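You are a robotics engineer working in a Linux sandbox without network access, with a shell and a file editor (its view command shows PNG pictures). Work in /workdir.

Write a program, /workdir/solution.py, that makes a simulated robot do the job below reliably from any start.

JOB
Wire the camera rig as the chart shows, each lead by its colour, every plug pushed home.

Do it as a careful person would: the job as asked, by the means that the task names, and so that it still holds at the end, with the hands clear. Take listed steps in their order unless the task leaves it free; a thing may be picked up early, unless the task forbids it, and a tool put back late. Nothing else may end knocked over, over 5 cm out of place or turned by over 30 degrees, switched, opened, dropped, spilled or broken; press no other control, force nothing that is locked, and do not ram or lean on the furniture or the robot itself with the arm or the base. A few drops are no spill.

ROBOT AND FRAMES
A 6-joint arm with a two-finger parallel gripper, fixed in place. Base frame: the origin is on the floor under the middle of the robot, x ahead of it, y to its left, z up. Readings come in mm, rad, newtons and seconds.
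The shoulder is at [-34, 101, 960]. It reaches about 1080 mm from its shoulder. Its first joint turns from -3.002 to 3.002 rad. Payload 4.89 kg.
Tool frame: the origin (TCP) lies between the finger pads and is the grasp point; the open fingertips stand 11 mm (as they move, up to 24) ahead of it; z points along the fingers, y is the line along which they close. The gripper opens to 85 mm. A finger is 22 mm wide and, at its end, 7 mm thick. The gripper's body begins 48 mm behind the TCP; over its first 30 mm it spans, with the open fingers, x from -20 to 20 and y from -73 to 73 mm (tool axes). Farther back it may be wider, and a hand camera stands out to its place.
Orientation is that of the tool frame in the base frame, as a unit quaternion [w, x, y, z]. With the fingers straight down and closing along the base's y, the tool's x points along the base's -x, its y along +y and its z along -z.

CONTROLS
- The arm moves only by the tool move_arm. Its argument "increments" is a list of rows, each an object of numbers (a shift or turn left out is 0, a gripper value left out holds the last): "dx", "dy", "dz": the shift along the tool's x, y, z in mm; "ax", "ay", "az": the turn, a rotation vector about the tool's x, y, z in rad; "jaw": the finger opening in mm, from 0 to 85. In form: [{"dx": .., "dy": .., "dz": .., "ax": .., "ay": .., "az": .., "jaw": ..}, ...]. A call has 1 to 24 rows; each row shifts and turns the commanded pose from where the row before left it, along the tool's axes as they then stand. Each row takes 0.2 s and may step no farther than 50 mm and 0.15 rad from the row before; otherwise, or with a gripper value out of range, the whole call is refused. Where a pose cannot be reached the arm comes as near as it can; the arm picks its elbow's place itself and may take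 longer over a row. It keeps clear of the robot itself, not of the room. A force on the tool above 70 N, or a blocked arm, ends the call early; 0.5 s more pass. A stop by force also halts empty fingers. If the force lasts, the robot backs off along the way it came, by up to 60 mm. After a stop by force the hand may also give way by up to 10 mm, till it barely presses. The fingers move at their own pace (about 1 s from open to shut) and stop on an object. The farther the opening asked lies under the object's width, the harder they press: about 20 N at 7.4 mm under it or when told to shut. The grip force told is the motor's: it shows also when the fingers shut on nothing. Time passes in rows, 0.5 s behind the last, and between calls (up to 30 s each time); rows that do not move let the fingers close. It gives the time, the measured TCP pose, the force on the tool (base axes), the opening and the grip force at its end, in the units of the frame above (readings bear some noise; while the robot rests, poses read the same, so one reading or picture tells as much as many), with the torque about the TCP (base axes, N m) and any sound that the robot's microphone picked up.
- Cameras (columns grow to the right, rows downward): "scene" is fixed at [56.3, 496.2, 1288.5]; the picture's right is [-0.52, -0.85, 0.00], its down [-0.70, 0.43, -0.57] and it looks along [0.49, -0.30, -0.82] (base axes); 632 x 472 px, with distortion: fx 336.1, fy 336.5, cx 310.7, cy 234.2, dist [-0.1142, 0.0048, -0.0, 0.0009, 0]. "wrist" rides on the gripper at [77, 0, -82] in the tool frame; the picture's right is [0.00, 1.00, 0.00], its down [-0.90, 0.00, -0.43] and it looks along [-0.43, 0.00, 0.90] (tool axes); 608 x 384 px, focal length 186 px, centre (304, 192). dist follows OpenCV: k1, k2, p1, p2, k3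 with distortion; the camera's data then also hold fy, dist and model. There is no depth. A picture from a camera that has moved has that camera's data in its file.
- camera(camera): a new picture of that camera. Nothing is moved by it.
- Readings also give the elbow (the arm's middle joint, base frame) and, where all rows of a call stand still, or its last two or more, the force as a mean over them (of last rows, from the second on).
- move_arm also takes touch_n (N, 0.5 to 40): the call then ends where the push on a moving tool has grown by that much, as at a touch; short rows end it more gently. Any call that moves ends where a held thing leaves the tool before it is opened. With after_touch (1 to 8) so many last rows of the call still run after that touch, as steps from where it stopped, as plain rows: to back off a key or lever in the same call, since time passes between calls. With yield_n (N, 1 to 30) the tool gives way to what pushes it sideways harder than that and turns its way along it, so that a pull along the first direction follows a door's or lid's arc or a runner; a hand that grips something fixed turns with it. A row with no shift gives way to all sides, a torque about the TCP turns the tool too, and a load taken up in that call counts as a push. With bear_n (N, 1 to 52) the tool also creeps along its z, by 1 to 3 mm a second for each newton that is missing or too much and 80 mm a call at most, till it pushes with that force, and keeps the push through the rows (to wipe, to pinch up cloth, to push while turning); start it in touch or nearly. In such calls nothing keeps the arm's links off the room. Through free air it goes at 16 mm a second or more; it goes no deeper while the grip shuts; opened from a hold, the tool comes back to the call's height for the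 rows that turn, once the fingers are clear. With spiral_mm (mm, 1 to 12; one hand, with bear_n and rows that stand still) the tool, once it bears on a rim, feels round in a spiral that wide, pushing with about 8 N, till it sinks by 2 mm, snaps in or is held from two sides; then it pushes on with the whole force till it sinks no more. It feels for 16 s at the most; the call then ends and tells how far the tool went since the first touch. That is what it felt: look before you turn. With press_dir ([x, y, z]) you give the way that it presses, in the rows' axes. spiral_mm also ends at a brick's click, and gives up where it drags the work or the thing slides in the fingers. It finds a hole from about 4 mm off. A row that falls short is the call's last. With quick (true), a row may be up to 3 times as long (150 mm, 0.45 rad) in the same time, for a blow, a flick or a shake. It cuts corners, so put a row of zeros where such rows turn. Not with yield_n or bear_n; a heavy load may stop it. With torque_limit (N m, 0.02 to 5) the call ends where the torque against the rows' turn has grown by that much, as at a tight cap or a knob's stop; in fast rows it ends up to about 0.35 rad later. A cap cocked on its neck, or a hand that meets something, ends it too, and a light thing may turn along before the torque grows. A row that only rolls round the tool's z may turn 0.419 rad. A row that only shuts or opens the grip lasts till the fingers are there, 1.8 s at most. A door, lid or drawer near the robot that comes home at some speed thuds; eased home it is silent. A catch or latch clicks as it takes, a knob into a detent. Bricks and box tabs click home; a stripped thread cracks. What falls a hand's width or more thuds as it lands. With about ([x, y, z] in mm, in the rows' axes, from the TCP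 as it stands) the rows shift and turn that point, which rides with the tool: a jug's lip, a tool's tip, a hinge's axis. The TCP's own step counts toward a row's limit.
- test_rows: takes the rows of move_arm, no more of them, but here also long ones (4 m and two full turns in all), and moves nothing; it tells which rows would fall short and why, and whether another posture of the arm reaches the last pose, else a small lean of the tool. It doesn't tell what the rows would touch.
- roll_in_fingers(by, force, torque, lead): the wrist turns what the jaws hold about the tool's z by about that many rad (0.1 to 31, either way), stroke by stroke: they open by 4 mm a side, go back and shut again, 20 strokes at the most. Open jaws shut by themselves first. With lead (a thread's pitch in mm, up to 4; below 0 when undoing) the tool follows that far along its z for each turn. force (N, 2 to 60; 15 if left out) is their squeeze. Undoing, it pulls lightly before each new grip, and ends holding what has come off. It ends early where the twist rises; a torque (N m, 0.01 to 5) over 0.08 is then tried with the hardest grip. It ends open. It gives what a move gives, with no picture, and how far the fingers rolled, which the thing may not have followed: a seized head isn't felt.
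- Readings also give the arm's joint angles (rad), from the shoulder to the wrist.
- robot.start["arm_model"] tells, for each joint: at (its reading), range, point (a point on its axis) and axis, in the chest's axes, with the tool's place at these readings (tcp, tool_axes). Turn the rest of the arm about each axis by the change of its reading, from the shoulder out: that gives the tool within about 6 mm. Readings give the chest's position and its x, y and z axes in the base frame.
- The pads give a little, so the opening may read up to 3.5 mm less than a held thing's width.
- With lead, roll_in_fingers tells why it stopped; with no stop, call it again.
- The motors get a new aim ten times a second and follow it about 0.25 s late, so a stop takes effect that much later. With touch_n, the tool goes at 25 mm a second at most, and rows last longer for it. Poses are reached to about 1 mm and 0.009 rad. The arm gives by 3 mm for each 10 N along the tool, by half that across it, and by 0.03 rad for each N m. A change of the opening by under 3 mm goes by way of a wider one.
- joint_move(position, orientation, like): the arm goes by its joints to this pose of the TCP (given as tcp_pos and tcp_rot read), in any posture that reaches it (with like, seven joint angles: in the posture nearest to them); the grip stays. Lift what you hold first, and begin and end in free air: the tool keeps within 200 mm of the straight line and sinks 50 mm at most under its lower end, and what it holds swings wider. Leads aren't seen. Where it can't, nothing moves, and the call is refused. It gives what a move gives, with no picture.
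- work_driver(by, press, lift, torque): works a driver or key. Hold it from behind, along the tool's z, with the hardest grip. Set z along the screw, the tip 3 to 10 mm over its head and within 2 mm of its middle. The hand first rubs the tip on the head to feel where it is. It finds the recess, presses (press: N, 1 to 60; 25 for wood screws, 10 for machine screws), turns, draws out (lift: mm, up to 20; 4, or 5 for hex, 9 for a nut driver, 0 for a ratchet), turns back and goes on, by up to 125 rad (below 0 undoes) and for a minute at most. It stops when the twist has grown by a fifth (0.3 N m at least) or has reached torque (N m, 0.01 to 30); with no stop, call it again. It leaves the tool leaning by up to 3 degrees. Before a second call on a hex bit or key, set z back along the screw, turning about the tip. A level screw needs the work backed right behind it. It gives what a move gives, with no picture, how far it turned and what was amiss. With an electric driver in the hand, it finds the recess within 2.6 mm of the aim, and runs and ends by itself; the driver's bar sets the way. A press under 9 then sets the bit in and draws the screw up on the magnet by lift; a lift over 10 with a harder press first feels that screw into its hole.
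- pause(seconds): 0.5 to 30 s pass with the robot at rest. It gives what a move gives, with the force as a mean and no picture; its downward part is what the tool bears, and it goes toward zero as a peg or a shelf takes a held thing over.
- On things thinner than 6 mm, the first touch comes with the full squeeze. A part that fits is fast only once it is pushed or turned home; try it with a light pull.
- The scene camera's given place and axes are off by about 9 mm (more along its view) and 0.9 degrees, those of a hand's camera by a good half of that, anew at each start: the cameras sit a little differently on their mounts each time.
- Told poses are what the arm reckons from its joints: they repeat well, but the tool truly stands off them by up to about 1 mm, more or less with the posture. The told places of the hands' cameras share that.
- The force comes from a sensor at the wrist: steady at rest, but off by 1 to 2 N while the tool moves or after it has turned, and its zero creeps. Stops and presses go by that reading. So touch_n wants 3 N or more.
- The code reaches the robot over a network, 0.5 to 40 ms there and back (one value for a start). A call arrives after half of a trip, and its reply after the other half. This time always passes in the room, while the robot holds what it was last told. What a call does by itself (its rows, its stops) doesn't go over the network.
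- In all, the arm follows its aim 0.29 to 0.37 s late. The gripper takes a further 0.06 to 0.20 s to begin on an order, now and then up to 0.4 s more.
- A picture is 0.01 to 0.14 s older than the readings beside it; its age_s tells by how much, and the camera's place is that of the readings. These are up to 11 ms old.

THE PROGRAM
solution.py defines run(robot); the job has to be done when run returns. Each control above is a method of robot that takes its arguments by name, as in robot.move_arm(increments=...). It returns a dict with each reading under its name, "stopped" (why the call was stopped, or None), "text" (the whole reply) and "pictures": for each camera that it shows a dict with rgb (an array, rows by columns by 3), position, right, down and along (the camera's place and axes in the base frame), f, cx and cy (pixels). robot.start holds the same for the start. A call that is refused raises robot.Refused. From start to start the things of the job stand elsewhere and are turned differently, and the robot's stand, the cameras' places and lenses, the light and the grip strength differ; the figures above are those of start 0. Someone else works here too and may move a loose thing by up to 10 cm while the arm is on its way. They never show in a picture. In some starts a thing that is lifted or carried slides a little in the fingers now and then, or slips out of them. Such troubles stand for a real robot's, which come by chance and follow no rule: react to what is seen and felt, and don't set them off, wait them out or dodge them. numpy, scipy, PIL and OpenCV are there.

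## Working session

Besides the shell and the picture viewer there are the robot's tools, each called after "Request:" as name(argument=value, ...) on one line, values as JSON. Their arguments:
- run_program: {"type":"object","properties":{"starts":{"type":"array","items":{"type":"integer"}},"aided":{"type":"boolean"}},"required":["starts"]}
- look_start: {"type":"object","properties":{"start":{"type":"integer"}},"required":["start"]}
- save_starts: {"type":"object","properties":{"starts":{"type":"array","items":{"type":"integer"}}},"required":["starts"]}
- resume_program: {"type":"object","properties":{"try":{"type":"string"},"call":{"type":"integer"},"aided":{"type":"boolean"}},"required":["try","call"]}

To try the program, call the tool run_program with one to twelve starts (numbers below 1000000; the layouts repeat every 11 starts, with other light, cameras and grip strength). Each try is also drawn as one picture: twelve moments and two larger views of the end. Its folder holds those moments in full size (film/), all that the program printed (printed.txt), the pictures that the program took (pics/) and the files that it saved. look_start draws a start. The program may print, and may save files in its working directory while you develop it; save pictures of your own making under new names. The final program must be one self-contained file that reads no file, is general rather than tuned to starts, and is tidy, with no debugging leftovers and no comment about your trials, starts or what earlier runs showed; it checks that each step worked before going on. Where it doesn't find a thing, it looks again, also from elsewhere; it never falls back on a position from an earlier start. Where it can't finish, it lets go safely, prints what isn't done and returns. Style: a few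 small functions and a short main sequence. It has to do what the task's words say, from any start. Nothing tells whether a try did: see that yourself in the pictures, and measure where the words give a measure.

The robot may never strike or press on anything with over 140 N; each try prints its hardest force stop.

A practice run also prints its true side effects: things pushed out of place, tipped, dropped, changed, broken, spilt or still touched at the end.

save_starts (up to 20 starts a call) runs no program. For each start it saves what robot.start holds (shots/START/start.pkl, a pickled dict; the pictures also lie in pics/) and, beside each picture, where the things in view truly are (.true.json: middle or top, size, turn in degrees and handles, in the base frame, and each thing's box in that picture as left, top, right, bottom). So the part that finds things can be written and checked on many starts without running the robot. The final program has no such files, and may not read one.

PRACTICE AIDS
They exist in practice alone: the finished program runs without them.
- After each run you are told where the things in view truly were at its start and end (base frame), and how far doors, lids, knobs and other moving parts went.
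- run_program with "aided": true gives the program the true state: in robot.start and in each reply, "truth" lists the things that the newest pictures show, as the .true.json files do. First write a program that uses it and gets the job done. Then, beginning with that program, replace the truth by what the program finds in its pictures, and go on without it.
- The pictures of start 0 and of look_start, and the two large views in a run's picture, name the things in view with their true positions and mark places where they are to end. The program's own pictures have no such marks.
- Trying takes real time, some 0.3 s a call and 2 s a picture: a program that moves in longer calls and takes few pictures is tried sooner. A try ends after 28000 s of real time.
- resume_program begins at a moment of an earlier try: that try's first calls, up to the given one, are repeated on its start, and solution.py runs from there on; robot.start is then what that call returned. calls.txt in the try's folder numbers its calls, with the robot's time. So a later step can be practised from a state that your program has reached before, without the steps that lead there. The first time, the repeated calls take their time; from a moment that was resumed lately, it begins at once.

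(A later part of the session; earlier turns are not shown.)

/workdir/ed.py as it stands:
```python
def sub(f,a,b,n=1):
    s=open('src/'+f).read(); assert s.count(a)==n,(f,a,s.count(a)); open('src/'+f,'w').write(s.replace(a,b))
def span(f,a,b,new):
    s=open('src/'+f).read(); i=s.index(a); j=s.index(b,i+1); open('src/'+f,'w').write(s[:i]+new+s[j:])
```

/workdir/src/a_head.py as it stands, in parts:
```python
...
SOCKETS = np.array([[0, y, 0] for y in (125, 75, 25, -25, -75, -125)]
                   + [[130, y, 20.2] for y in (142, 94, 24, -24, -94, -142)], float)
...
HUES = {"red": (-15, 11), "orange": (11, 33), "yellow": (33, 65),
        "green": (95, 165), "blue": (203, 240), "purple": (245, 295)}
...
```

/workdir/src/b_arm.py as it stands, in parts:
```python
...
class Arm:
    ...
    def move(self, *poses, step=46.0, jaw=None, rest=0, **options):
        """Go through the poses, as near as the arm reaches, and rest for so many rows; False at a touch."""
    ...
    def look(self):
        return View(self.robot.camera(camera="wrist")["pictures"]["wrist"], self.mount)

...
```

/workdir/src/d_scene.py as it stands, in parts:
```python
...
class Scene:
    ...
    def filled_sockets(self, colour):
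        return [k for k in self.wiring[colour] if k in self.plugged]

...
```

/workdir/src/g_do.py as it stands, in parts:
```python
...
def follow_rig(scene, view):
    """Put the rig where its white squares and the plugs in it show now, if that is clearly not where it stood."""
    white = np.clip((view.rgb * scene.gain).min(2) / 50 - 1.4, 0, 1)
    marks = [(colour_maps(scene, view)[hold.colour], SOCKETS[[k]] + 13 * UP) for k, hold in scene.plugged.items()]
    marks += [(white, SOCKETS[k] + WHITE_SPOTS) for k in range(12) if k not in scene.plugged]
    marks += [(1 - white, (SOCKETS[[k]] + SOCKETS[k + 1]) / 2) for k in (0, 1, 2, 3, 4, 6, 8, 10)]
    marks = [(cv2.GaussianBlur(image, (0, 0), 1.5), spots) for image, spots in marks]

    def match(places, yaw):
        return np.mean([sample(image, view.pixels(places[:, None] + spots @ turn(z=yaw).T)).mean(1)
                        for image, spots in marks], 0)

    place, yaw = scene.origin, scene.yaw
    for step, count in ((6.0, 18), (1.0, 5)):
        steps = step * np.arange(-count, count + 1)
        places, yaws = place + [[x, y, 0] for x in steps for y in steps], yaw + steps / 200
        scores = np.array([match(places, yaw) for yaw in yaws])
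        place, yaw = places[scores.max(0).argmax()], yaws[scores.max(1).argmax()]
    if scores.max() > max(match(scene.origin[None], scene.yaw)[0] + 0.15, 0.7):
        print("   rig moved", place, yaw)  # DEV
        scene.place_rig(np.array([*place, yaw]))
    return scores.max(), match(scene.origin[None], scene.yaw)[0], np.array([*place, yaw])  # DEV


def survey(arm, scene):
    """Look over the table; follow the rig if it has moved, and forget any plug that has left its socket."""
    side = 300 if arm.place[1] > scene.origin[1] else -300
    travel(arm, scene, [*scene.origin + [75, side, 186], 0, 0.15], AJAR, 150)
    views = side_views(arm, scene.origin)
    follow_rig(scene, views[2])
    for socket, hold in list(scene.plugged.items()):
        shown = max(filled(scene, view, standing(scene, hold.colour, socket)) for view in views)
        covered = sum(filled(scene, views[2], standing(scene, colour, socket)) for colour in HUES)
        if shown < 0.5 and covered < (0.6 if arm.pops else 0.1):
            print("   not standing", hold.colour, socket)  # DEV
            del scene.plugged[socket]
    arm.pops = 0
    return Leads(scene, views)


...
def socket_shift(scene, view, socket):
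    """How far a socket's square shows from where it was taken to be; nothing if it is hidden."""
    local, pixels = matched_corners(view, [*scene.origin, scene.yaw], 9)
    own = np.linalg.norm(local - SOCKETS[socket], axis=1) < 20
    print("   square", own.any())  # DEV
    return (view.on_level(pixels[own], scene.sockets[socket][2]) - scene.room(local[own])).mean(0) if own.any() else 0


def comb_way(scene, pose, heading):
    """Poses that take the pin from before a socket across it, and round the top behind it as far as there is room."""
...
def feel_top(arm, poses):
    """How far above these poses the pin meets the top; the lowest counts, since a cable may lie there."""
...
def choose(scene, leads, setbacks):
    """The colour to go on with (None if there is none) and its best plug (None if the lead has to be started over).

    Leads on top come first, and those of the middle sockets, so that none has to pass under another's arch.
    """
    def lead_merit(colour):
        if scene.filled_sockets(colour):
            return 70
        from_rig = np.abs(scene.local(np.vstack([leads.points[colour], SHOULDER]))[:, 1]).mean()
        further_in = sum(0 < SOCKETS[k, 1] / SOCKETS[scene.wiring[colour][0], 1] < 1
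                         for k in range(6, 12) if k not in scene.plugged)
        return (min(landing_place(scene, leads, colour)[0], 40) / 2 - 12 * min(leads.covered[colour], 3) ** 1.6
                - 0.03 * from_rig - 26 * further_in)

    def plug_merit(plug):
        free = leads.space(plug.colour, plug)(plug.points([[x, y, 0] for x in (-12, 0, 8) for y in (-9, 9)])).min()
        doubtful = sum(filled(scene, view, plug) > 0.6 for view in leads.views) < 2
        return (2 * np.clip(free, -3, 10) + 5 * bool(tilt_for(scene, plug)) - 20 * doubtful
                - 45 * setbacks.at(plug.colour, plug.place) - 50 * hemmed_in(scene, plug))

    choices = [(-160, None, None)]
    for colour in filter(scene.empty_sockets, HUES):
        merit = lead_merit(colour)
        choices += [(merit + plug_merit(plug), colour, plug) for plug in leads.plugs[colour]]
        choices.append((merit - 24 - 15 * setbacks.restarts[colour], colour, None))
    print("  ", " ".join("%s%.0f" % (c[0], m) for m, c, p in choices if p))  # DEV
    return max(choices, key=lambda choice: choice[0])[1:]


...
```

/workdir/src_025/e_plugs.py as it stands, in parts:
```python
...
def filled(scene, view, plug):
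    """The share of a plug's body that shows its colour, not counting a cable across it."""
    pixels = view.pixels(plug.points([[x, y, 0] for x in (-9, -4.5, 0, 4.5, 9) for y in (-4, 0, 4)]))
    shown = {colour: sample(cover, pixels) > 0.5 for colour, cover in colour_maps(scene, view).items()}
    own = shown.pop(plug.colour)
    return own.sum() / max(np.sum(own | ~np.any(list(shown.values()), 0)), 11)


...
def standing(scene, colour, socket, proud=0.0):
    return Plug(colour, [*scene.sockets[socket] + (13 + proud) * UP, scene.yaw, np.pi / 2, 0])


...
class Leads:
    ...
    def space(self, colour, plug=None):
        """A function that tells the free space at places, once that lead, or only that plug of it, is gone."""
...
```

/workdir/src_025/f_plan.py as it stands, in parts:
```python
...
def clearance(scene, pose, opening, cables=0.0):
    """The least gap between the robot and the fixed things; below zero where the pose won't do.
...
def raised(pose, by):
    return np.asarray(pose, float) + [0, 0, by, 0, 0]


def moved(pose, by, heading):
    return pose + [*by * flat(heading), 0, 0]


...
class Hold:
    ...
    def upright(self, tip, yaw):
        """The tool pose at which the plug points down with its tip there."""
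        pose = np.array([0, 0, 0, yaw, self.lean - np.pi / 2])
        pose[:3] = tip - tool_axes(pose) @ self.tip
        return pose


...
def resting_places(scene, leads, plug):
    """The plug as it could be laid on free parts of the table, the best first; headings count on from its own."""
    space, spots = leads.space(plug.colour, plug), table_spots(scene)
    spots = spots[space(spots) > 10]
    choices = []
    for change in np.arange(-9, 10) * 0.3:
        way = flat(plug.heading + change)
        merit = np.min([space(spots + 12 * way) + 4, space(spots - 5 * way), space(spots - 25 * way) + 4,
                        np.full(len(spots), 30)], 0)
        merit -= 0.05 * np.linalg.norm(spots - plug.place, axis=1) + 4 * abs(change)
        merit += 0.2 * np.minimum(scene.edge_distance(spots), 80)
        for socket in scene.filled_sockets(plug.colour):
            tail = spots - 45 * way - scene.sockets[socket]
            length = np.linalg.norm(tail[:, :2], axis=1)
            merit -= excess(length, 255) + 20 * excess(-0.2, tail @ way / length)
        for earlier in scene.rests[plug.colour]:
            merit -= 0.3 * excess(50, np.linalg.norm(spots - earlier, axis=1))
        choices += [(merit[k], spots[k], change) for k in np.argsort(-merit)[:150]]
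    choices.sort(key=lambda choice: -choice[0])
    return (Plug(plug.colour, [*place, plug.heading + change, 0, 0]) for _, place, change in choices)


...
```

```bash
cd /workdir; python - <<'E'
from ed import *
span('g_do.py','    for socket, hold in list(scene.plugged.items()):','    arm.pops = 0\n','''    shown = {socket: max(filled(scene, view, standing(scene, hold.colour, socket)) for view in views)
             for socket, hold in scene.plugged.items()}
    for rank, socket in enumerate(sorted(shown, key=shown.get)):
        bare = all(filled(scene, views[2], standing(scene, colour, socket)) < 0.1 for colour in HUES)
        if shown[socket] < 0.5 and (bare or rank < arm.pops):
            print("   not standing", scene.plugged[socket].colour, socket)  # DEV
            del scene.plugged[socket]
''')
sub('g_do.py','''    return scores.max(), match(scene.origin[None], scene.yaw)[0], np.array([*place, yaw])  # DEV
''','')
sub('g_do.py','''    Leads on top come first, and those of the middle sockets, so that none has to pass under another's arch.
''','''    Leads on top come first; then those of the middle sockets, so that none has to pass under another's arch,
    and those that run straight across, since a slanting one's loop falls over other sockets.
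''')
sub('g_do.py','''                - 0.03 * from_rig - 26 * further_in)''','''                - 0.03 * from_rig - 26 * further_in - 0.3 * (np.ptp(SOCKETS[list(scene.wiring[colour]), 1]) - 70))''')
sub('f_plan.py','''    spots = spots[space(spots) > 10]
''','''    slack = 160 if scene.filled_sockets(plug.colour) else np.inf
    spots = spots[(space(spots) > 10) & (np.linalg.norm(spots - plug.place, axis=1) < slack)]
''')
E
sh mk.sh; sed -n '/^def comb_way/,/^def connect/p' src/g_do.py
```

```text
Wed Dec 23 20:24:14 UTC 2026
def comb_way(scene, pose, heading):
    """Poses that take the pin from before a socket across it, and round the top behind it as far as there is room."""
    def point(ahead, aside):
        shift = np.array([*turn(z=heading) @ [ahead, aside, 0], 0, 0])
        parts = (part for part in np.arange(1, 0.3, -0.1) if clearance(scene, pose + part * shift, 14) > 1)
        return pose + next(parts, 0.3) * shift

    return [point(*place) for place in ((-22, 0), (0, 0), (4, 19), (50, 8), (50, -8), (4, -19), (0, 0))]


def feel_top(arm, poses):
    """How far above these poses the pin meets the top; the lowest counts, since a cable may lie there."""
    heights = []
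    for pose in poses:
        arm.move(raised(pose, 11), step=15)
        arm.move(raised(pose, -6), step=3, touch_n=5)
        heights.append(arm.place[2] - pose[2])
    print("   top %.1f/%.1f" % tuple(heights))  # DEV
    return min(*heights, 8)


def push_in(arm, scene, hold, socket, yaw, heading):
    """Comb cables off a socket along a heading and push the held plug in; how deep it went, and whether it snapped."""
    pose = hold.upright(scene.sockets[socket], yaw)
    start = comb_way(scene, raised(pose, 1), heading)[0]
    arm.move(raised(start, 70), raised(start, 32), step=20, rest=1)
    pose[:3] += socket_shift(scene, arm.look(), socket)
    pose[2] += feel_top(arm, [moved(pose, 14, heading + 2.2), moved(pose, -max(stride(start - pose), 14), heading)])
    way = comb_way(scene, raised(pose, 1.3), heading)
    arm.move(raised(arm.pose, 2), step=8)
    arm.move(*way[1:4], step=8, touch_n=7)
    arm.look()  # DEV
    if not arm.move(*way[-3 if not arm.stop else -1:], step=8, touch_n=7):
        print("   sweep stopped")  # DEV
        arm.move(raised(arm.pose, 8), raised(pose, 8), raised(pose, 3), step=8)
    arm.look()  # DEV
    arm.feel_in()
    sank = -arm.reply.get("the tool went since the first touch", [0, 0, 0])[2]  # DEV
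    print("   in %d yaw %.2f" % (socket, yaw - scene.yaw), arm.reply.get("heard"), "depth %.1f sank %.1f" % (pose[2] - arm.place[2], sank), (arm.place - pose[:3])[:2], arm.width)  # DEV
    return pose[2] - arm.place[2], "snap" in arm.heard


def draw_out(arm, scene, hold, socket, depth):
    """Shut the fingers on a plug whose pin is that deep in a socket, and draw it out."""
    arm.jaw(0.0)
    if not 12.5 < arm.width < 21:
        raise Mishap("the plug isn't in the fingers")
    hold.measure(standing(scene, hold.colour, socket, max(PIN_LENGTH[hold.colour] - depth, 0)), arm.place, arm.axes)
    scene.plugged.pop(socket, None)
    before = arm.pops
    arm.move(raised(arm.pose, 20), step=5)
    arm.pops = max(before, arm.pops - 1)


def plug_in(arm, scene, hold, socket, wish):
    """Push the held plug in till it snaps home at its full depth, and let go; or else keep hold of it."""
    inwards = scene.yaw + np.pi * (socket > 5)
    for heading, margin in ((inwards, 0.2), (inwards + np.pi, 0.5), (inwards, 0.8), (inwards + np.pi, 1.2)):
        yaw, gap = entry_yaw(scene, hold, socket, hold.on_edge, wish)
        if arm.width < 12.5 or gap < -4:
            return
        depth, snapped = push_in(arm, scene, hold, socket, yaw, heading)
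        if snapped and depth > PIN_LENGTH[hold.colour] - margin:
            scene.plugged[socket], hold.home = hold, arm.pose
            return let_go(arm)
        if depth > 5:
            arm.jaw(arm.width + 3.5)
            fingers = arm.place[2] - finger_drop(arm.pose[4]) - scene.sockets[socket][2]
            arm.move(raised(arm.pose, np.clip(5 - fingers, 0, 4)), step=4)
            draw_out(arm, scene, hold, socket, depth)
        elif hold.colour in BLADED:
            hold.on_edge = not hold.on_edge
        arm.move(raised(arm.pose, 50), step=12)


def connect(arm, scene, leads, hold):
```

```bash
cd /workdir; python - <<'E'
from ed import *
span('g_do.py','def comb_way','def feel_top','''def comb_way(scene, pose, heading):
    """Poses that take the pin from before a socket across it, round what lies behind it and back to the hole."""
    def point(radius, angle):
        poses = [moved(pose, distance, heading + angle) for distance in np.linspace(radius, 14, 8)]
        return next((free for free in poses if clearance(scene, free, 14) > 0), poses[-1])

    return np.array([point(22, np.pi), pose, point(19, 1.35), point(50, 0.16), point(50, -0.16), point(19, -1.35), pose])


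''')
span('g_do.py','    pose = hold.upright(scene.sockets[socket], yaw)\n    start','    arm.look()  # DEV\n    arm.feel_in','''    way = comb_way(scene, hold.upright(scene.sockets[socket], yaw), heading)
    arm.move(raised(way[0], 70), raised(way[0], 32), step=20, rest=1)
    way[:, :3] += socket_shift(scene, arm.look(), socket)
    way[:, 2] += feel_top(arm, [moved(way[-1], 14, heading + 2.2), way[0]])
    pose = way[-1]
    arm.move(raised(arm.pose, 2), step=8)
    if not any(arm.move(*raised(poses, 1.3), step=8, touch_n=7) for poses in (way[1:], [pose])):
        print("   sweep stopped")  # DEV
        arm.move(raised(arm.pose, 8), raised(pose, 8), raised(pose, 3), step=8)
''')
E
sh mk.sh; cp -r src src_028; sed -n '/^def push_in/,/^def draw_out/p' src/g_do.py
```

```text
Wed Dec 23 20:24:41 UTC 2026
def push_in(arm, scene, hold, socket, yaw, heading):
    """Comb cables off a socket along a heading and push the held plug in; how deep it went, and whether it snapped."""
    way = comb_way(scene, hold.upright(scene.sockets[socket], yaw), heading)
    arm.move(raised(way[0], 70), raised(way[0], 32), step=20, rest=1)
    way[:, :3] += socket_shift(scene, arm.look(), socket)
    way[:, 2] += feel_top(arm, [moved(way[-1], 14, heading + 2.2), way[0]])
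    pose = way[-1]
    arm.move(raised(arm.pose, 2), step=8)
    if not any(arm.move(*raised(poses, 1.3), step=8, touch_n=7) for poses in (way[1:], [pose])):
        print("   sweep stopped")  # DEV
        arm.move(raised(arm.pose, 8), raised(pose, 8), raised(pose, 3), step=8)
    arm.look()  # DEV
    arm.feel_in()
    sank = -arm.reply.get("the tool went since the first touch", [0, 0, 0])[2]  # DEV
    print("   in %d yaw %.2f" % (socket, yaw - scene.yaw), arm.reply.get("heard"), "depth %.1f sank %.1f" % (pose[2] - arm.place[2], sank), (arm.place - pose[:3])[:2], arm.width)  # DEV
    return pose[2] - arm.place[2], "snap" in arm.heard


def draw_out(arm, scene, hold, socket, depth):
```

Request:
run_program(starts=[58,69,49,70,71,72,73,74,75,76,77,78], aided=true)

```text
start 58: the program ran to its end; ended at 1497 s after 788 calls; force stops 0; side effects: none; picture: runs/028_start58/film.png
truly, at the start (base frame, mm): blue lead middle [737.0, -197.0, 743.0]; blue plug middle [631.0, -257.0, 747.0], turned 70.0 degrees; blue plug middle [618.0, -220.0, 747.0], turned -71.0 degrees; green lead middle [700.0, 292.0, 743.0]; green plug middle [605.0, 217.0, 747.0], turned -93.0 degrees; green plug middle [602.0, 257.0, 747.0], turned -154.0 degrees; yellow lead middle [764.0, -341.0, 743.0]; yellow plug middle [644.0, -374.0, 747.0], turned -14.0 degrees; yellow plug middle [640.0, -334.0, 747.0], turned -25.0 degrees; purple lead middle [875.0, 438.0, 743.0]; purple plug middle [762.0, 488.0, 747.0], turned -53.0 degrees; purple plug middle [784.0, 522.0, 747.0], turned -64.0 degrees; orange lead middle [795.0, 311.0, 743.0]; orange plug middle [675.0, 339.0, 747.0], turned -22.0 degrees; orange plug middle [691.0, 376.0, 747.0], turned -19.0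 degrees; red lead middle [730.0, -128.0, 743.0]
truly, at the end (base frame, mm): blue lead middle [755.0, 228.0, 835.0]; blue plug middle [698.0, 202.0, 798.0], turned -91.0 degrees; blue plug middle [828.0, 219.0, 818.0], turned -91.0 degrees; green lead middle [764.0, 80.0, 819.0]; green plug middle [829.0, -17.0, 818.0], turned 88.0 degrees; green plug middle [698.0, 151.0, 799.0], turned -91.0 degrees; yellow lead middle [759.0, 183.0, 807.0]; yellow plug middle [828.0, 171.0, 816.0], turned 116.0 degrees; yellow plug middle [698.0, 102.0, 796.0], turned -88.0 degrees; purple lead middle [760.0, 133.0, 809.0]; purple plug middle [829.0, 101.0, 816.0], turned 115.0 degrees; purple plug middle [698.0, 52.0, 796.0], turned 4.0 degrees; orange lead middle [737.0, -86.0, 816.0]; orange plug middle [698.0, 2.0, 796.0], turned 88.0 degrees; orange plug middle [829.0, -65.0, 816.0], turned -113.0 degrees; red lead middle [815.0, -43.0, 823.0]
All six leads are connected.

start 69: the program ran to its end; ended at 1620 s after 796 calls; force stops 0; side effects: none; picture: runs/028_start69/film.png
truly, at the start (base frame, mm): blue lead middle [737.0, -197.0, 743.0]; blue plug middle [632.0, -257.0, 747.0], turned 70.0 degrees; blue plug middle [618.0, -220.0, 747.0], turned -71.0 degrees; green lead middle [700.0, 293.0, 743.0]; green plug middle [605.0, 217.0, 747.0], turned -93.0 degrees; green plug middle [602.0, 257.0, 747.0], turned -154.0 degrees; yellow lead middle [764.0, -341.0, 743.0]; yellow plug middle [644.0, -374.0, 747.0], turned -14.0 degrees; yellow plug middle [640.0, -334.0, 747.0], turned -25.0 degrees; purple lead middle [875.0, 438.0, 743.0]; purple plug middle [762.0, 488.0, 747.0], turned -53.0 degrees; purple plug middle [784.0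, 522.0, 747.0], turned -64.0 degrees; orange lead middle [795.0, 312.0, 743.0]; orange plug middle [675.0, 339.0, 747.0], turned -22.0 degrees; orange plug middle [691.0, 376.0, 747.0], turned -19.0 degrees; red lead middle [730.0, -128.0, 743.0]
truly, at the end (base frame, mm): blue lead middle [784.0, 149.0, 821.0]; blue plug middle [828.0, 218.0, 818.0], turned -92.0 degrees; blue plug middle [700.0, 205.0, 800.0], turned -89.0 degrees; green lead middle [764.0, 39.0, 860.0]; green plug middle [829.0, -18.0, 818.0], turned 88.0 degrees; green plug middle [698.0, 151.0, 798.0], turned 90.0 degrees; yellow lead middle [762.0, 194.0, 819.0]; yellow plug middle [828.0, 171.0, 816.0], turned 115.0 degrees; yellow plug middle [699.0, 102.0, 796.0], turned 4.0 degrees; purple lead middle [761.0, 131.0, 810.0]; purple plug middle [829.0, 101.0, 816.0], turned 116.0 degrees; purple plug middle [699.0, 52.0, 796.0], turned 3.0 degrees; orange lead middle [742.0, -12.0, 897.0]; orange plug middle [699.0, 2.0, 799.0], turned 51.0 degrees; orange plug middle [829.0, -65.0, 817.0], turned -110.0 degrees; red lead middle [815.0, -40.0, 821.0]
All six leads are connected.

start 49: the program ran to its end; ended at 1032 s after 530 calls; force stops 0; side effects: none; picture: runs/028_start49/film.png
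truly, at the start (base frame, mm): blue lead middle [809.0, -195.0, 743.0]; blue plug middle [688.0, -185.0, 747.0], turned -30.0 degrees; blue plug middle [698.0, -146.0, 747.0], turned -67.0 degrees; green lead middle [821.0, 408.0, 743.0]; green plug middle [699.0, 388.0, 747.0], turned 172.0 degrees; green plug middle [703.0, 429.0, 747.0], turned 3.0 degrees; yellow lead middle [669.0, -239.0, 743.0]; yellow plug middle [562.0, -294.0, 747.0], turned -5.0 degrees; yellow plug middle [545.0, -258.0, 747.0], turned -140.0 degrees; purple lead middle [633.0, 403.0, 743.0]; purple plug middle [509.0, 414.0, 747.0], turned 174.0 degrees; purple plug middle [520.0, 452.0, 747.0], turned -26.0 degrees; orange lead middle [705.0, 558.0, 743.0]; orange plug middle [611.0, 477.0, 747.0], turned 11.0 degrees; orange plug middle [590.0, 511.0, 747.0], turned 0.0 degrees; red lead middle [695.0, -57.0, 743.0]
truly, at the end (base frame, mm): blue lead middle [619.0, 318.0, 800.0]; blue plug middle [548.0, 278.0, 800.0], turned 95.0 degrees; blue plug middle [676.0, 303.0, 818.0], turned -85.0 degrees; green lead middle [659.0, 171.0, 881.0]; green plug middle [551.0, 226.0, 798.0], turned -85.0 degrees; green plug middle [693.0, 67.0, 818.0], turned -85.0 degrees; yellow lead middle [622.0, 266.0, 811.0]; yellow plug middle [680.0, 255.0, 816.0], turned 72.0 degrees; yellow plug middle [555.0, 176.0, 796.0], turned -106.0 degrees; purple lead middle [618.0, 213.0, 813.0]; purple plug middle [559.0, 126.0, 796.0], turned 77.0 degrees; purple plug middle [685.0, 185.0, 816.0], turned 117.0 degrees; orange lead middle [627.0, -4.0, 816.0]; orange plug middle [563.0, 76.0, 796.0], turned 71.0 degrees; orange plug middle [698.0, 20.0, 818.0], turned -104.0 degrees; red lead middle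 [681.0, 62.0, 825.0]
All six leads are connected.

start 70: the program ran to its end; ended at 1176 s after 622 calls; force stops 0; side effects: none; picture: runs/028_start70/film.png
truly, at the start (base frame, mm): blue lead middle [744.0, -147.0, 743.0]; blue plug middle [624.0, -133.0, 747.0], turned 167.0 degrees; blue plug middle [635.0, -95.0, 747.0], turned 119.0 degrees; green lead middle [862.0, 460.0, 743.0]; green plug middle [742.0, 423.0, 747.0], turned 175.0 degrees; green plug middle [750.0, 442.0, 747.0], turned -6.0 degrees; yellow lead middle [693.0, -163.0, 746.0]; yellow plug middle [590.0, -227.0, 747.0], turned 28.0 degrees; yellow plug middle [571.0, -192.0, 747.0], turned -6.0 degrees; purple lead middle [695.0, 589.0, 743.0]; purple plug middle [571.0, 567.0, 747.0], turned -111.0 degrees; purple plug middle [575.0, 606.0, 747.0], turned -99.0 degrees; orange lead middle [763.0, 520.0, 743.0]; orange plug middle [638.0, 517.0, 747.0], turned -96.0 degrees; orange plug middle [645.0, 556.0, 747.0], turned 21.0 degrees; red lead middle [842.0, -89.0, 743.0]
truly, at the end (base frame, mm): blue lead middle [718.0, 350.0, 809.0]; blue plug middle [740.0, 337.0, 818.0], turned -92.0 degrees; blue plug middle [610.0, 330.0, 799.0], turned -92.0 degrees; green lead middle [706.0, 222.0, 841.0]; green plug middle [605.0, 279.0, 798.0], turned 85.0 degrees; green plug middle [724.0, 102.0, 818.0], turned 87.0 degrees; yellow lead middle [678.0, 310.0, 809.0]; yellow plug middle [737.0, 289.0, 816.0], turned 66.0 degrees; yellow plug middle [602.0, 229.0, 796.0], turned -91.0 degrees; purple lead middle [660.0, 246.0, 813.0]; purple plug middle [599.0, 179.0, 796.0], turned 112.0 degrees; purple plug middle [732.0, 219.0, 816.0], turned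 114.0 degrees; orange lead middle [622.0, 57.0, 826.0]; orange plug middle [596.0, 129.0, 796.0], turned 87.0 degrees; orange plug middle [721.0, 53.0, 816.0], turned -119.0 degrees; red lead middle [714.0, 93.0, 829.0]
All six leads are connected.

start 71: the program ran to its end; ended at 1092 s after 557 calls; force stops 0; side effects: none; picture: runs/028_start71/film.png
truly, at the start (base frame, mm): blue lead middle [809.0, -195.0, 743.0]; blue plug middle [688.0, -185.0, 747.0], turned -30.0 degrees; blue plug middle [698.0, -146.0, 747.0], turned -67.0 degrees; green lead middle [821.0, 408.0, 743.0]; green plug middle [699.0, 388.0, 747.0], turned 172.0 degrees; green plug middle [703.0, 429.0, 747.0], turned 3.0 degrees; yellow lead middle [669.0, -239.0, 743.0]; yellow plug middle [562.0, -294.0, 747.0], turned -5.0 degrees; yellow plug middle [545.0, -258.0, 747.0], turned -140.0 degrees; purple lead middle [633.0, 403.0, 743.0]; purple plug middle [508.0, 414.0, 747.0], turned 174.0 degrees; purple plug middle [519.0, 453.0, 747.0], turned -26.0 degrees; orange lead middle [705.0, 558.0, 743.0]; orange plug middle [611.0, 477.0, 747.0], turned 11.0 degrees; orange plug middle [590.0, 511.0, 747.0], turned 0.0 degrees; red lead middle [695.0, -57.0, 743.0]
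truly, at the end (base frame, mm): blue lead middle [609.0, 288.0, 807.0]; blue plug middle [548.0, 276.0, 798.0], turned 96.0 degrees; blue plug middle [676.0, 303.0, 818.0], turned -86.0 degrees; green lead middle [659.0, 181.0, 857.0]; green plug middle [694.0, 68.0, 818.0], turned -86.0 degrees; green plug middle [550.0, 226.0, 798.0], turned -86.0 degrees; yellow lead middle [606.0, 266.0, 866.0]; yellow plug middle [555.0, 176.0, 796.0], turned 77.0 degrees; yellow plug middle [679.0, 255.0, 816.0], turned 74.0 degrees; purple lead middle [610.0, 214.0, 807.0]; purple plug middle [559.0, 127.0, 796.0], turned 80.0 degrees; purple plug middle [685.0, 185.0, 816.0], turned 121.0 degrees; orange lead middle [612.0, -10.0, 810.0]; orange plug middle [563.0, 77.0, 796.0], turned 4.0 degrees; orange plug middle [698.0, 20.0, 819.0], turned -106.0 degrees; red lead middle [683.0, 64.0, 826.0]
All six leads are connected.

start 72: the program ran to its end; ended at 3095 s after 1325 calls; force stops 0; side effects: none; picture: runs/028_start72/film.png
truly, at the start (base frame, mm): blue lead middle [727.0, -156.0, 743.0]; blue plug middle [625.0, -223.0, 747.0], turned 43.0 degrees; blue plug middle [609.0, -186.0, 747.0], turned -154.0 degrees; green lead middle [593.0, 408.0, 743.0]; green plug middle [485.0, 353.0, 747.0], turned 120.0 degrees; green plug middle [473.0, 391.0, 747.0], turned -180.0 degrees; yellow lead middle [688.0, -281.0, 743.0]; yellow plug middle [585.0, -349.0, 747.0], turned 4.0 degrees; yellow plug middle [568.0, -313.0, 747.0], turned -7.0 degrees; purple lead middle [734.0, 501.0, 743.0]; purple plug middle [613.0, 473.0, 747.0], turned -45.0 degrees; purple plug middle [611.0, 513.0, 747.0], turned 4.0 degrees; orange lead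 middle [586.0, 502.0, 743.0]; orange plug middle [480.0, 438.0, 747.0], turned -161.0 degrees; orange plug middle [465.0, 475.0, 747.0], turned -60.0 degrees; red lead middle [589.0, -162.0, 744.0]
truly, at the end (base frame, mm): blue lead middle [594.0, 298.0, 821.0]; blue plug middle [518.0, 243.0, 798.0], turned 96.0 degrees; blue plug middle [646.0, 270.0, 818.0], turned -86.0 degrees; green lead middle [689.0, 3.0, 794.0]; green plug middle [663.0, 33.0, 819.0], turned 93.0 degrees; green plug middle [637.0, -125.0, 747.0], turned 87.0 degrees; yellow lead middle [638.0, 140.0, 824.0]; yellow plug middle [525.0, 144.0, 796.0], turned 54.0 degrees; yellow plug middle [650.0, 222.0, 816.0], turned -4.0 degrees; purple lead middle [602.0, 81.0, 814.0]; purple plug middle [528.0, 94.0, 796.0], turned -34.0 degrees; purple plug middle [655.0, 152.0, 816.0], turned 128.0 degrees; orange lead middle [563.0, -39.0, 805.0]; orange plug middle [666.0, -14.0, 816.0], turned -153.0 degrees; orange plug middle [532.0, 44.0, 796.0], turned 95.0 degrees; red lead middle [651.0, 38.0, 828.0]
Not done, still to be connected: green

start 73: the program ran to its end; ended at 1244 s after 677 calls; force stops 0; side effects: none; picture: runs/028_start73/film.png
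truly, at the start (base frame, mm): blue lead middle [742.0, -61.0, 744.0]; blue plug middle [643.0, -131.0, 747.0], turned 41.0 degrees; blue plug middle [625.0, -94.0, 747.0], turned -85.0 degrees; green lead middle [833.0, 499.0, 744.0]; green plug middle [712.0, 489.0, 747.0], turned -9.0 degrees; green plug middle [715.0, 528.0, 747.0], turned -93.0 degrees; yellow lead middle [756.0, -211.0, 743.0]; yellow plug middle [633.0, -223.0, 747.0], turned -24.0 degrees; yellow plug middle [635.0, -183.0, 747.0], turned -35.0 degrees; purple lead middle [677.0, 684.0, 743.0]; purple plug middle [570.0, 622.0, 747.0], turned 1.0 degrees; purple plug middle [556.0, 659.0, 747.0], turned -10.0 degrees; orange lead middle [734.0, 486.0, 743.0]; orange plug middle [611.0, 468.0, 747.0], turned -175.0 degrees; orange plug middle [612.0, 508.0, 747.0], turned -98.0 degrees; red lead middle [783.0, -35.0, 745.0]
truly, at the end (base frame, mm): blue lead middle [696.0, 366.0, 797.0]; blue plug middle [620.0, 323.0, 800.0], turned -91.0 degrees; blue plug middle [750.0, 335.0, 818.0], turned -90.0 degrees; green lead middle [710.0, 206.0, 853.0]; green plug middle [618.0, 271.0, 798.0], turned -91.0 degrees; green plug middle [745.0, 99.0, 818.0], turned 89.0 degrees; yellow lead middle [703.0, 304.0, 816.0]; yellow plug middle [749.0, 287.0, 816.0], turned 3.0 degrees; yellow plug middle [617.0, 221.0, 796.0], turned -88.0 degrees; purple lead middle [678.0, 253.0, 811.0]; purple plug middle [747.0, 217.0, 816.0], turned 109.0 degrees; purple plug middle [616.0, 171.0, 796.0], turned 1.0 degrees; orange lead middle [716.0, 138.0, 855.0]; orange plug middle [615.0, 121.0, 796.0], turned 88.0 degrees; orange plug middle [744.0, 51.0, 816.0], turned 22.0 degrees; red lead middle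 [673.0, 107.0, 838.0]
All six leads are connected.

start 74: the program ran to its end; ended at 1329 s after 640 calls; force stops 0; side effects: none; picture: runs/028_start74/film.png
truly, at the start (base frame, mm): blue lead middle [834.0, -294.0, 744.0]; blue plug middle [712.0, -288.0, 747.0], turned -11.0 degrees; blue plug middle [722.0, -251.0, 747.0], turned -87.0 degrees; green lead middle [863.0, 371.0, 744.0]; green plug middle [775.0, 284.0, 747.0], turned 153.0 degrees; green plug middle [755.0, 319.0, 747.0], turned 140.0 degrees; yellow lead middle [751.0, -337.0, 743.0]; yellow plug middle [644.0, -396.0, 747.0], turned 40.0 degrees; yellow plug middle [628.0, -360.0, 747.0], turned -147.0 degrees; purple lead middle [838.0, 429.0, 743.0]; purple plug middle [721.0, 469.0, 747.0], turned -82.0 degrees; purple plug middle [739.0, 505.0, 747.0], turned -135.0 degrees; orange lead middle [739.0, 341.0, 744.0]; orange plug middle [618.0, 328.0, 747.0], turned 27.0 degrees; orange plug middle [620.0, 369.0, 747.0], turned 58.0 degrees; red lead middle [786.0, -170.0, 743.0]
truly, at the end (base frame, mm): blue lead middle [763.0, 120.0, 826.0]; blue plug middle [810.0, 185.0, 818.0], turned -94.0 degrees; blue plug middle [681.0, 177.0, 799.0], turned -92.0 degrees; green lead middle [769.0, 58.0, 853.0]; green plug middle [677.0, 124.0, 798.0], turned -92.0 degrees; green plug middle [799.0, -52.0, 819.0], turned 87.0 degrees; yellow lead middle [722.0, 150.0, 827.0]; yellow plug middle [675.0, 75.0, 796.0], turned 93.0 degrees; yellow plug middle [808.0, 138.0, 816.0], turned 112.0 degrees; purple lead middle [775.0, 98.0, 832.0]; purple plug middle [805.0, 68.0, 816.0], turned -22.0 degrees; purple plug middle [673.0, 25.0, 796.0], turned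 1.0 degrees; orange lead middle [718.0, -104.0, 800.0]; orange plug middle [797.0, -98.0, 816.0], turned -128.0 degrees; orange plug middle [670.0, -25.0, 796.0], turned -96.0 degrees; red lead middle [691.0, 12.0, 822.0]
All six leads are connected.

start 75: the program ran to its end; ended at 1191 s after 610 calls; force stops 0; side effects: none; picture: runs/028_start75/film.png
truly, at the start (base frame, mm): blue lead middle [673.0, -245.0, 743.0]; blue plug middle [559.0, -267.0, 747.0], turned -82.0 degrees; blue plug middle [550.0, -228.0, 747.0], turned 177.0 degrees; green lead middle [768.0, 304.0, 743.0]; green plug middle [649.0, 277.0, 747.0], turned 72.0 degrees; green plug middle [647.0, 317.0, 747.0], turned 14.0 degrees; yellow lead middle [869.0, -331.0, 743.0]; yellow plug middle [755.0, -379.0, 747.0], turned -7.0 degrees; yellow plug middle [745.0, -340.0, 747.0], turned -17.0 degrees; purple lead middle [752.0, 578.0, 743.0]; purple plug middle [658.0, 497.0, 747.0], turned -12.0 degrees; purple plug middle [637.0, 531.0, 747.0], turned -28.0 degrees; orange lead middle [673.0, 358.0, 743.0]; orange plug middle [550.0, 343.0, 747.0], turned -22.0 degrees; orange plug middle [551.0, 383.0, 747.0], turned -33.0 degrees; red lead middle [852.0, -203.0, 743.0]
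truly, at the end (base frame, mm): blue lead middle [713.0, 200.0, 828.0]; blue plug middle [618.0, 197.0, 798.0], turned 89.0 degrees; blue plug middle [748.0, 208.0, 819.0], turned -92.0 degrees; green lead middle [713.0, 89.0, 841.0]; green plug middle [615.0, 147.0, 798.0], turned 87.0 degrees; green plug middle [736.0, -28.0, 818.0], turned 88.0 degrees; yellow lead middle [713.0, 81.0, 856.0]; yellow plug middle [612.0, 97.0, 796.0], turned 92.0 degrees; yellow plug middle [746.0, 160.0, 816.0], turned -7.0 degrees; purple lead middle [716.0, 47.0, 814.0]; purple plug middle [610.0, 47.0, 796.0], turned 25.0 degrees; purple plug middle [742.0, 90.0, 816.0], turned 116.0 degrees; orange lead middle [646.0, -55.0, 813.0]; orange plug middle [608.0, -3.0, 796.0], turned 88.0 degrees; orange plug middle [734.0, -76.0, 816.0], turned -118.0 degrees; red lead middle [726.0, -36.0, 829.0]
All six leads are connected.

start 76: the program ran to its end; ended at 1122 s after 568 calls; force stops 0; side effects: none; picture: runs/028_start76/film.png
truly, at the start (base frame, mm): blue lead middle [878.0, -330.0, 743.0]; blue plug middle [768.0, -280.0, 747.0], turned -26.0 degrees; blue plug middle [790.0, -247.0, 747.0], turned -87.0 degrees; green lead middle [907.0, 294.0, 743.0]; green plug middle [784.0, 282.0, 747.0], turned 163.0 degrees; green plug middle [792.0, 321.0, 747.0], turned 108.0 degrees; yellow lead middle [826.0, -443.0, 743.0]; yellow plug middle [707.0, -406.0, 747.0], turned -47.0 degrees; yellow plug middle [725.0, -371.0, 747.0], turned -57.0 degrees; purple lead middle [830.0, 442.0, 743.0]; purple plug middle [706.0, 445.0, 747.0], turned -30.0 degrees; purple plug middle [713.0, 484.0, 747.0], turned -41.0 degrees; orange lead middle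 [805.0, 343.0, 743.0]; orange plug middle [680.0, 331.0, 747.0], turned -132.0 degrees; orange plug middle [697.0, 367.0, 747.0], turned 1.0 degrees; red lead middle [769.0, -190.0, 743.0]
truly, at the end (base frame, mm): blue lead middle [806.0, 132.0, 848.0]; blue plug middle [854.0, 201.0, 818.0], turned -95.0 degrees; blue plug middle [725.0, 193.0, 799.0], turned -93.0 degrees; green lead middle [820.0, 79.0, 855.0]; green plug middle [721.0, 145.0, 799.0], turned -93.0 degrees; green plug middle [840.0, -35.0, 818.0], turned 87.0 degrees; yellow lead middle [799.0, 73.0, 841.0]; yellow plug middle [718.0, 91.0, 796.0], turned 176.0 degrees; yellow plug middle [852.0, 153.0, 816.0], turned -6.0 degrees; purple lead middle [794.0, 17.0, 815.0]; purple plug middle [715.0, 42.0, 796.0], turned -71.0 degrees; purple plug middle [848.0, 83.0, 816.0], turned 115.0 degrees; orange lead middle [772.0, -101.0, 823.0]; orange plug middle [712.0, -8.0, 796.0], turned -4.0 degrees; orange plug middle [838.0, -83.0, 816.0], turned -119.0 degrees; red lead middle [831.0, -50.0, 829.0]
All six leads are connected.

start 77: the program ran to its end; ended at 1084 s after 584 calls; force stops 0; side effects: none; picture: runs/028_start77/film.png
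truly, at the start (base frame, mm): blue lead middle [677.0, -18.0, 743.0]; blue plug middle [573.0, -80.0, 747.0], turned 41.0 degrees; blue plug middle [558.0, -43.0, 747.0], turned -49.0 degrees; green lead middle [798.0, 539.0, 744.0]; green plug middle [682.0, 498.0, 747.0], turned 114.0 degrees; green plug middle [676.0, 547.0, 747.0], turned 7.0 degrees; yellow lead middle [730.0, -175.0, 743.0]; yellow plug middle [606.0, -173.0, 747.0], turned -30.0 degrees; yellow plug middle [613.0, -134.0, 747.0], turned -41.0 degrees; purple lead middle [627.0, 602.0, 743.0]; purple plug middle [507.0, 572.0, 747.0], turned 26.0 degrees; purple plug middle [504.0, 611.0, 747.0], turned -20.0 degrees; orange lead middle [682.0, 544.0, 743.0]; orange plug middle [578.0, 482.0, 747.0], turned 15.0 degrees; orange plug middle [558.0, 517.0, 747.0], turned -124.0 degrees; red lead middle [755.0, 32.0, 767.0]
truly, at the end (base frame, mm): blue lead middle [638.0, 417.0, 805.0]; blue plug middle [550.0, 386.0, 798.0], turned 86.0 degrees; blue plug middle [681.0, 390.0, 818.0], turned -96.0 degrees; green lead middle [636.0, 276.0, 856.0]; green plug middle [545.0, 336.0, 798.0], turned 83.0 degrees; green plug middle [658.0, 156.0, 818.0], turned 85.0 degrees; yellow lead middle [631.0, 364.0, 818.0]; yellow plug middle [676.0, 342.0, 816.0], turned -2.0 degrees; yellow plug middle [540.0, 286.0, 796.0], turned -91.0 degrees; purple lead middle [579.0, 314.0, 820.0]; purple plug middle [669.0, 272.0, 816.0], turned 106.0 degrees; purple plug middle [535.0, 236.0, 796.0], turned 19.0 degrees; orange lead middle [617.0, 110.0, 820.0]; orange plug middle [653.0, 107.0, 816.0], turned 16.0 degrees; orange plug middle [530.0, 187.0, 796.0], turned -119.0 degrees; red lead middle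 [651.0, 166.0, 829.0]
All six leads are connected.

start 78: the program ran to its end; ended at 1079 s after 570 calls; force stops 0; side effects: none; picture: runs/028_start78/film.png
truly, at the start (base frame, mm): blue lead middle [631.0, -186.0, 743.0]; blue plug middle [519.0, -215.0, 747.0], turned -133.0 degrees; blue plug middle [507.0, -177.0, 747.0], turned 126.0 degrees; green lead middle [798.0, 385.0, 743.0]; green plug middle [683.0, 345.0, 747.0], turned 80.0 degrees; green plug middle [676.0, 384.0, 747.0], turned 21.0 degrees; yellow lead middle [735.0, -357.0, 743.0]; yellow plug middle [618.0, -314.0, 747.0], turned -49.0 degrees; yellow plug middle [638.0, -279.0, 747.0], turned -60.0 degrees; purple lead middle [628.0, 579.0, 743.0]; purple plug middle [527.0, 506.0, 747.0], turned 6.0 degrees; purple plug middle [509.0, 542.0, 747.0], turned -4.0 degrees; orange lead middle [706.0, 424.0, 743.0]; orange plug middle [580.0, 411.0, 747.0], turned -156.0 degrees; orange plug middle [592.0, 450.0, 747.0], turned -15.0 degrees; red lead middle [687.0, -105.0, 743.0]
truly, at the end (base frame, mm): blue lead middle [626.0, 196.0, 819.0]; blue plug middle [681.0, 257.0, 819.0], turned -81.0 degrees; blue plug middle [554.0, 218.0, 798.0], turned 98.0 degrees; green lead middle [664.0, 127.0, 854.0]; green plug middle [560.0, 168.0, 798.0], turned 98.0 degrees; green plug middle [713.0, 19.0, 818.0], turned 98.0 degrees; yellow lead middle [626.0, 209.0, 819.0]; yellow plug middle [686.0, 206.0, 816.0], turned 14.0 degrees; yellow plug middle [567.0, 119.0, 796.0], turned -102.0 degrees; purple lead middle [623.0, 168.0, 805.0]; purple plug middle [696.0, 137.0, 816.0], turned 97.0 degrees; purple plug middle [575.0, 70.0, 796.0], turned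 53.0 degrees; orange lead middle [636.0, -70.0, 820.0]; orange plug middle [720.0, -28.0, 816.0], turned -112.0 degrees; orange plug middle [582.0, 20.0, 796.0], turned -172.0 degrees; red lead middle [704.0, 8.0, 829.0]
All six leads are connected.
```

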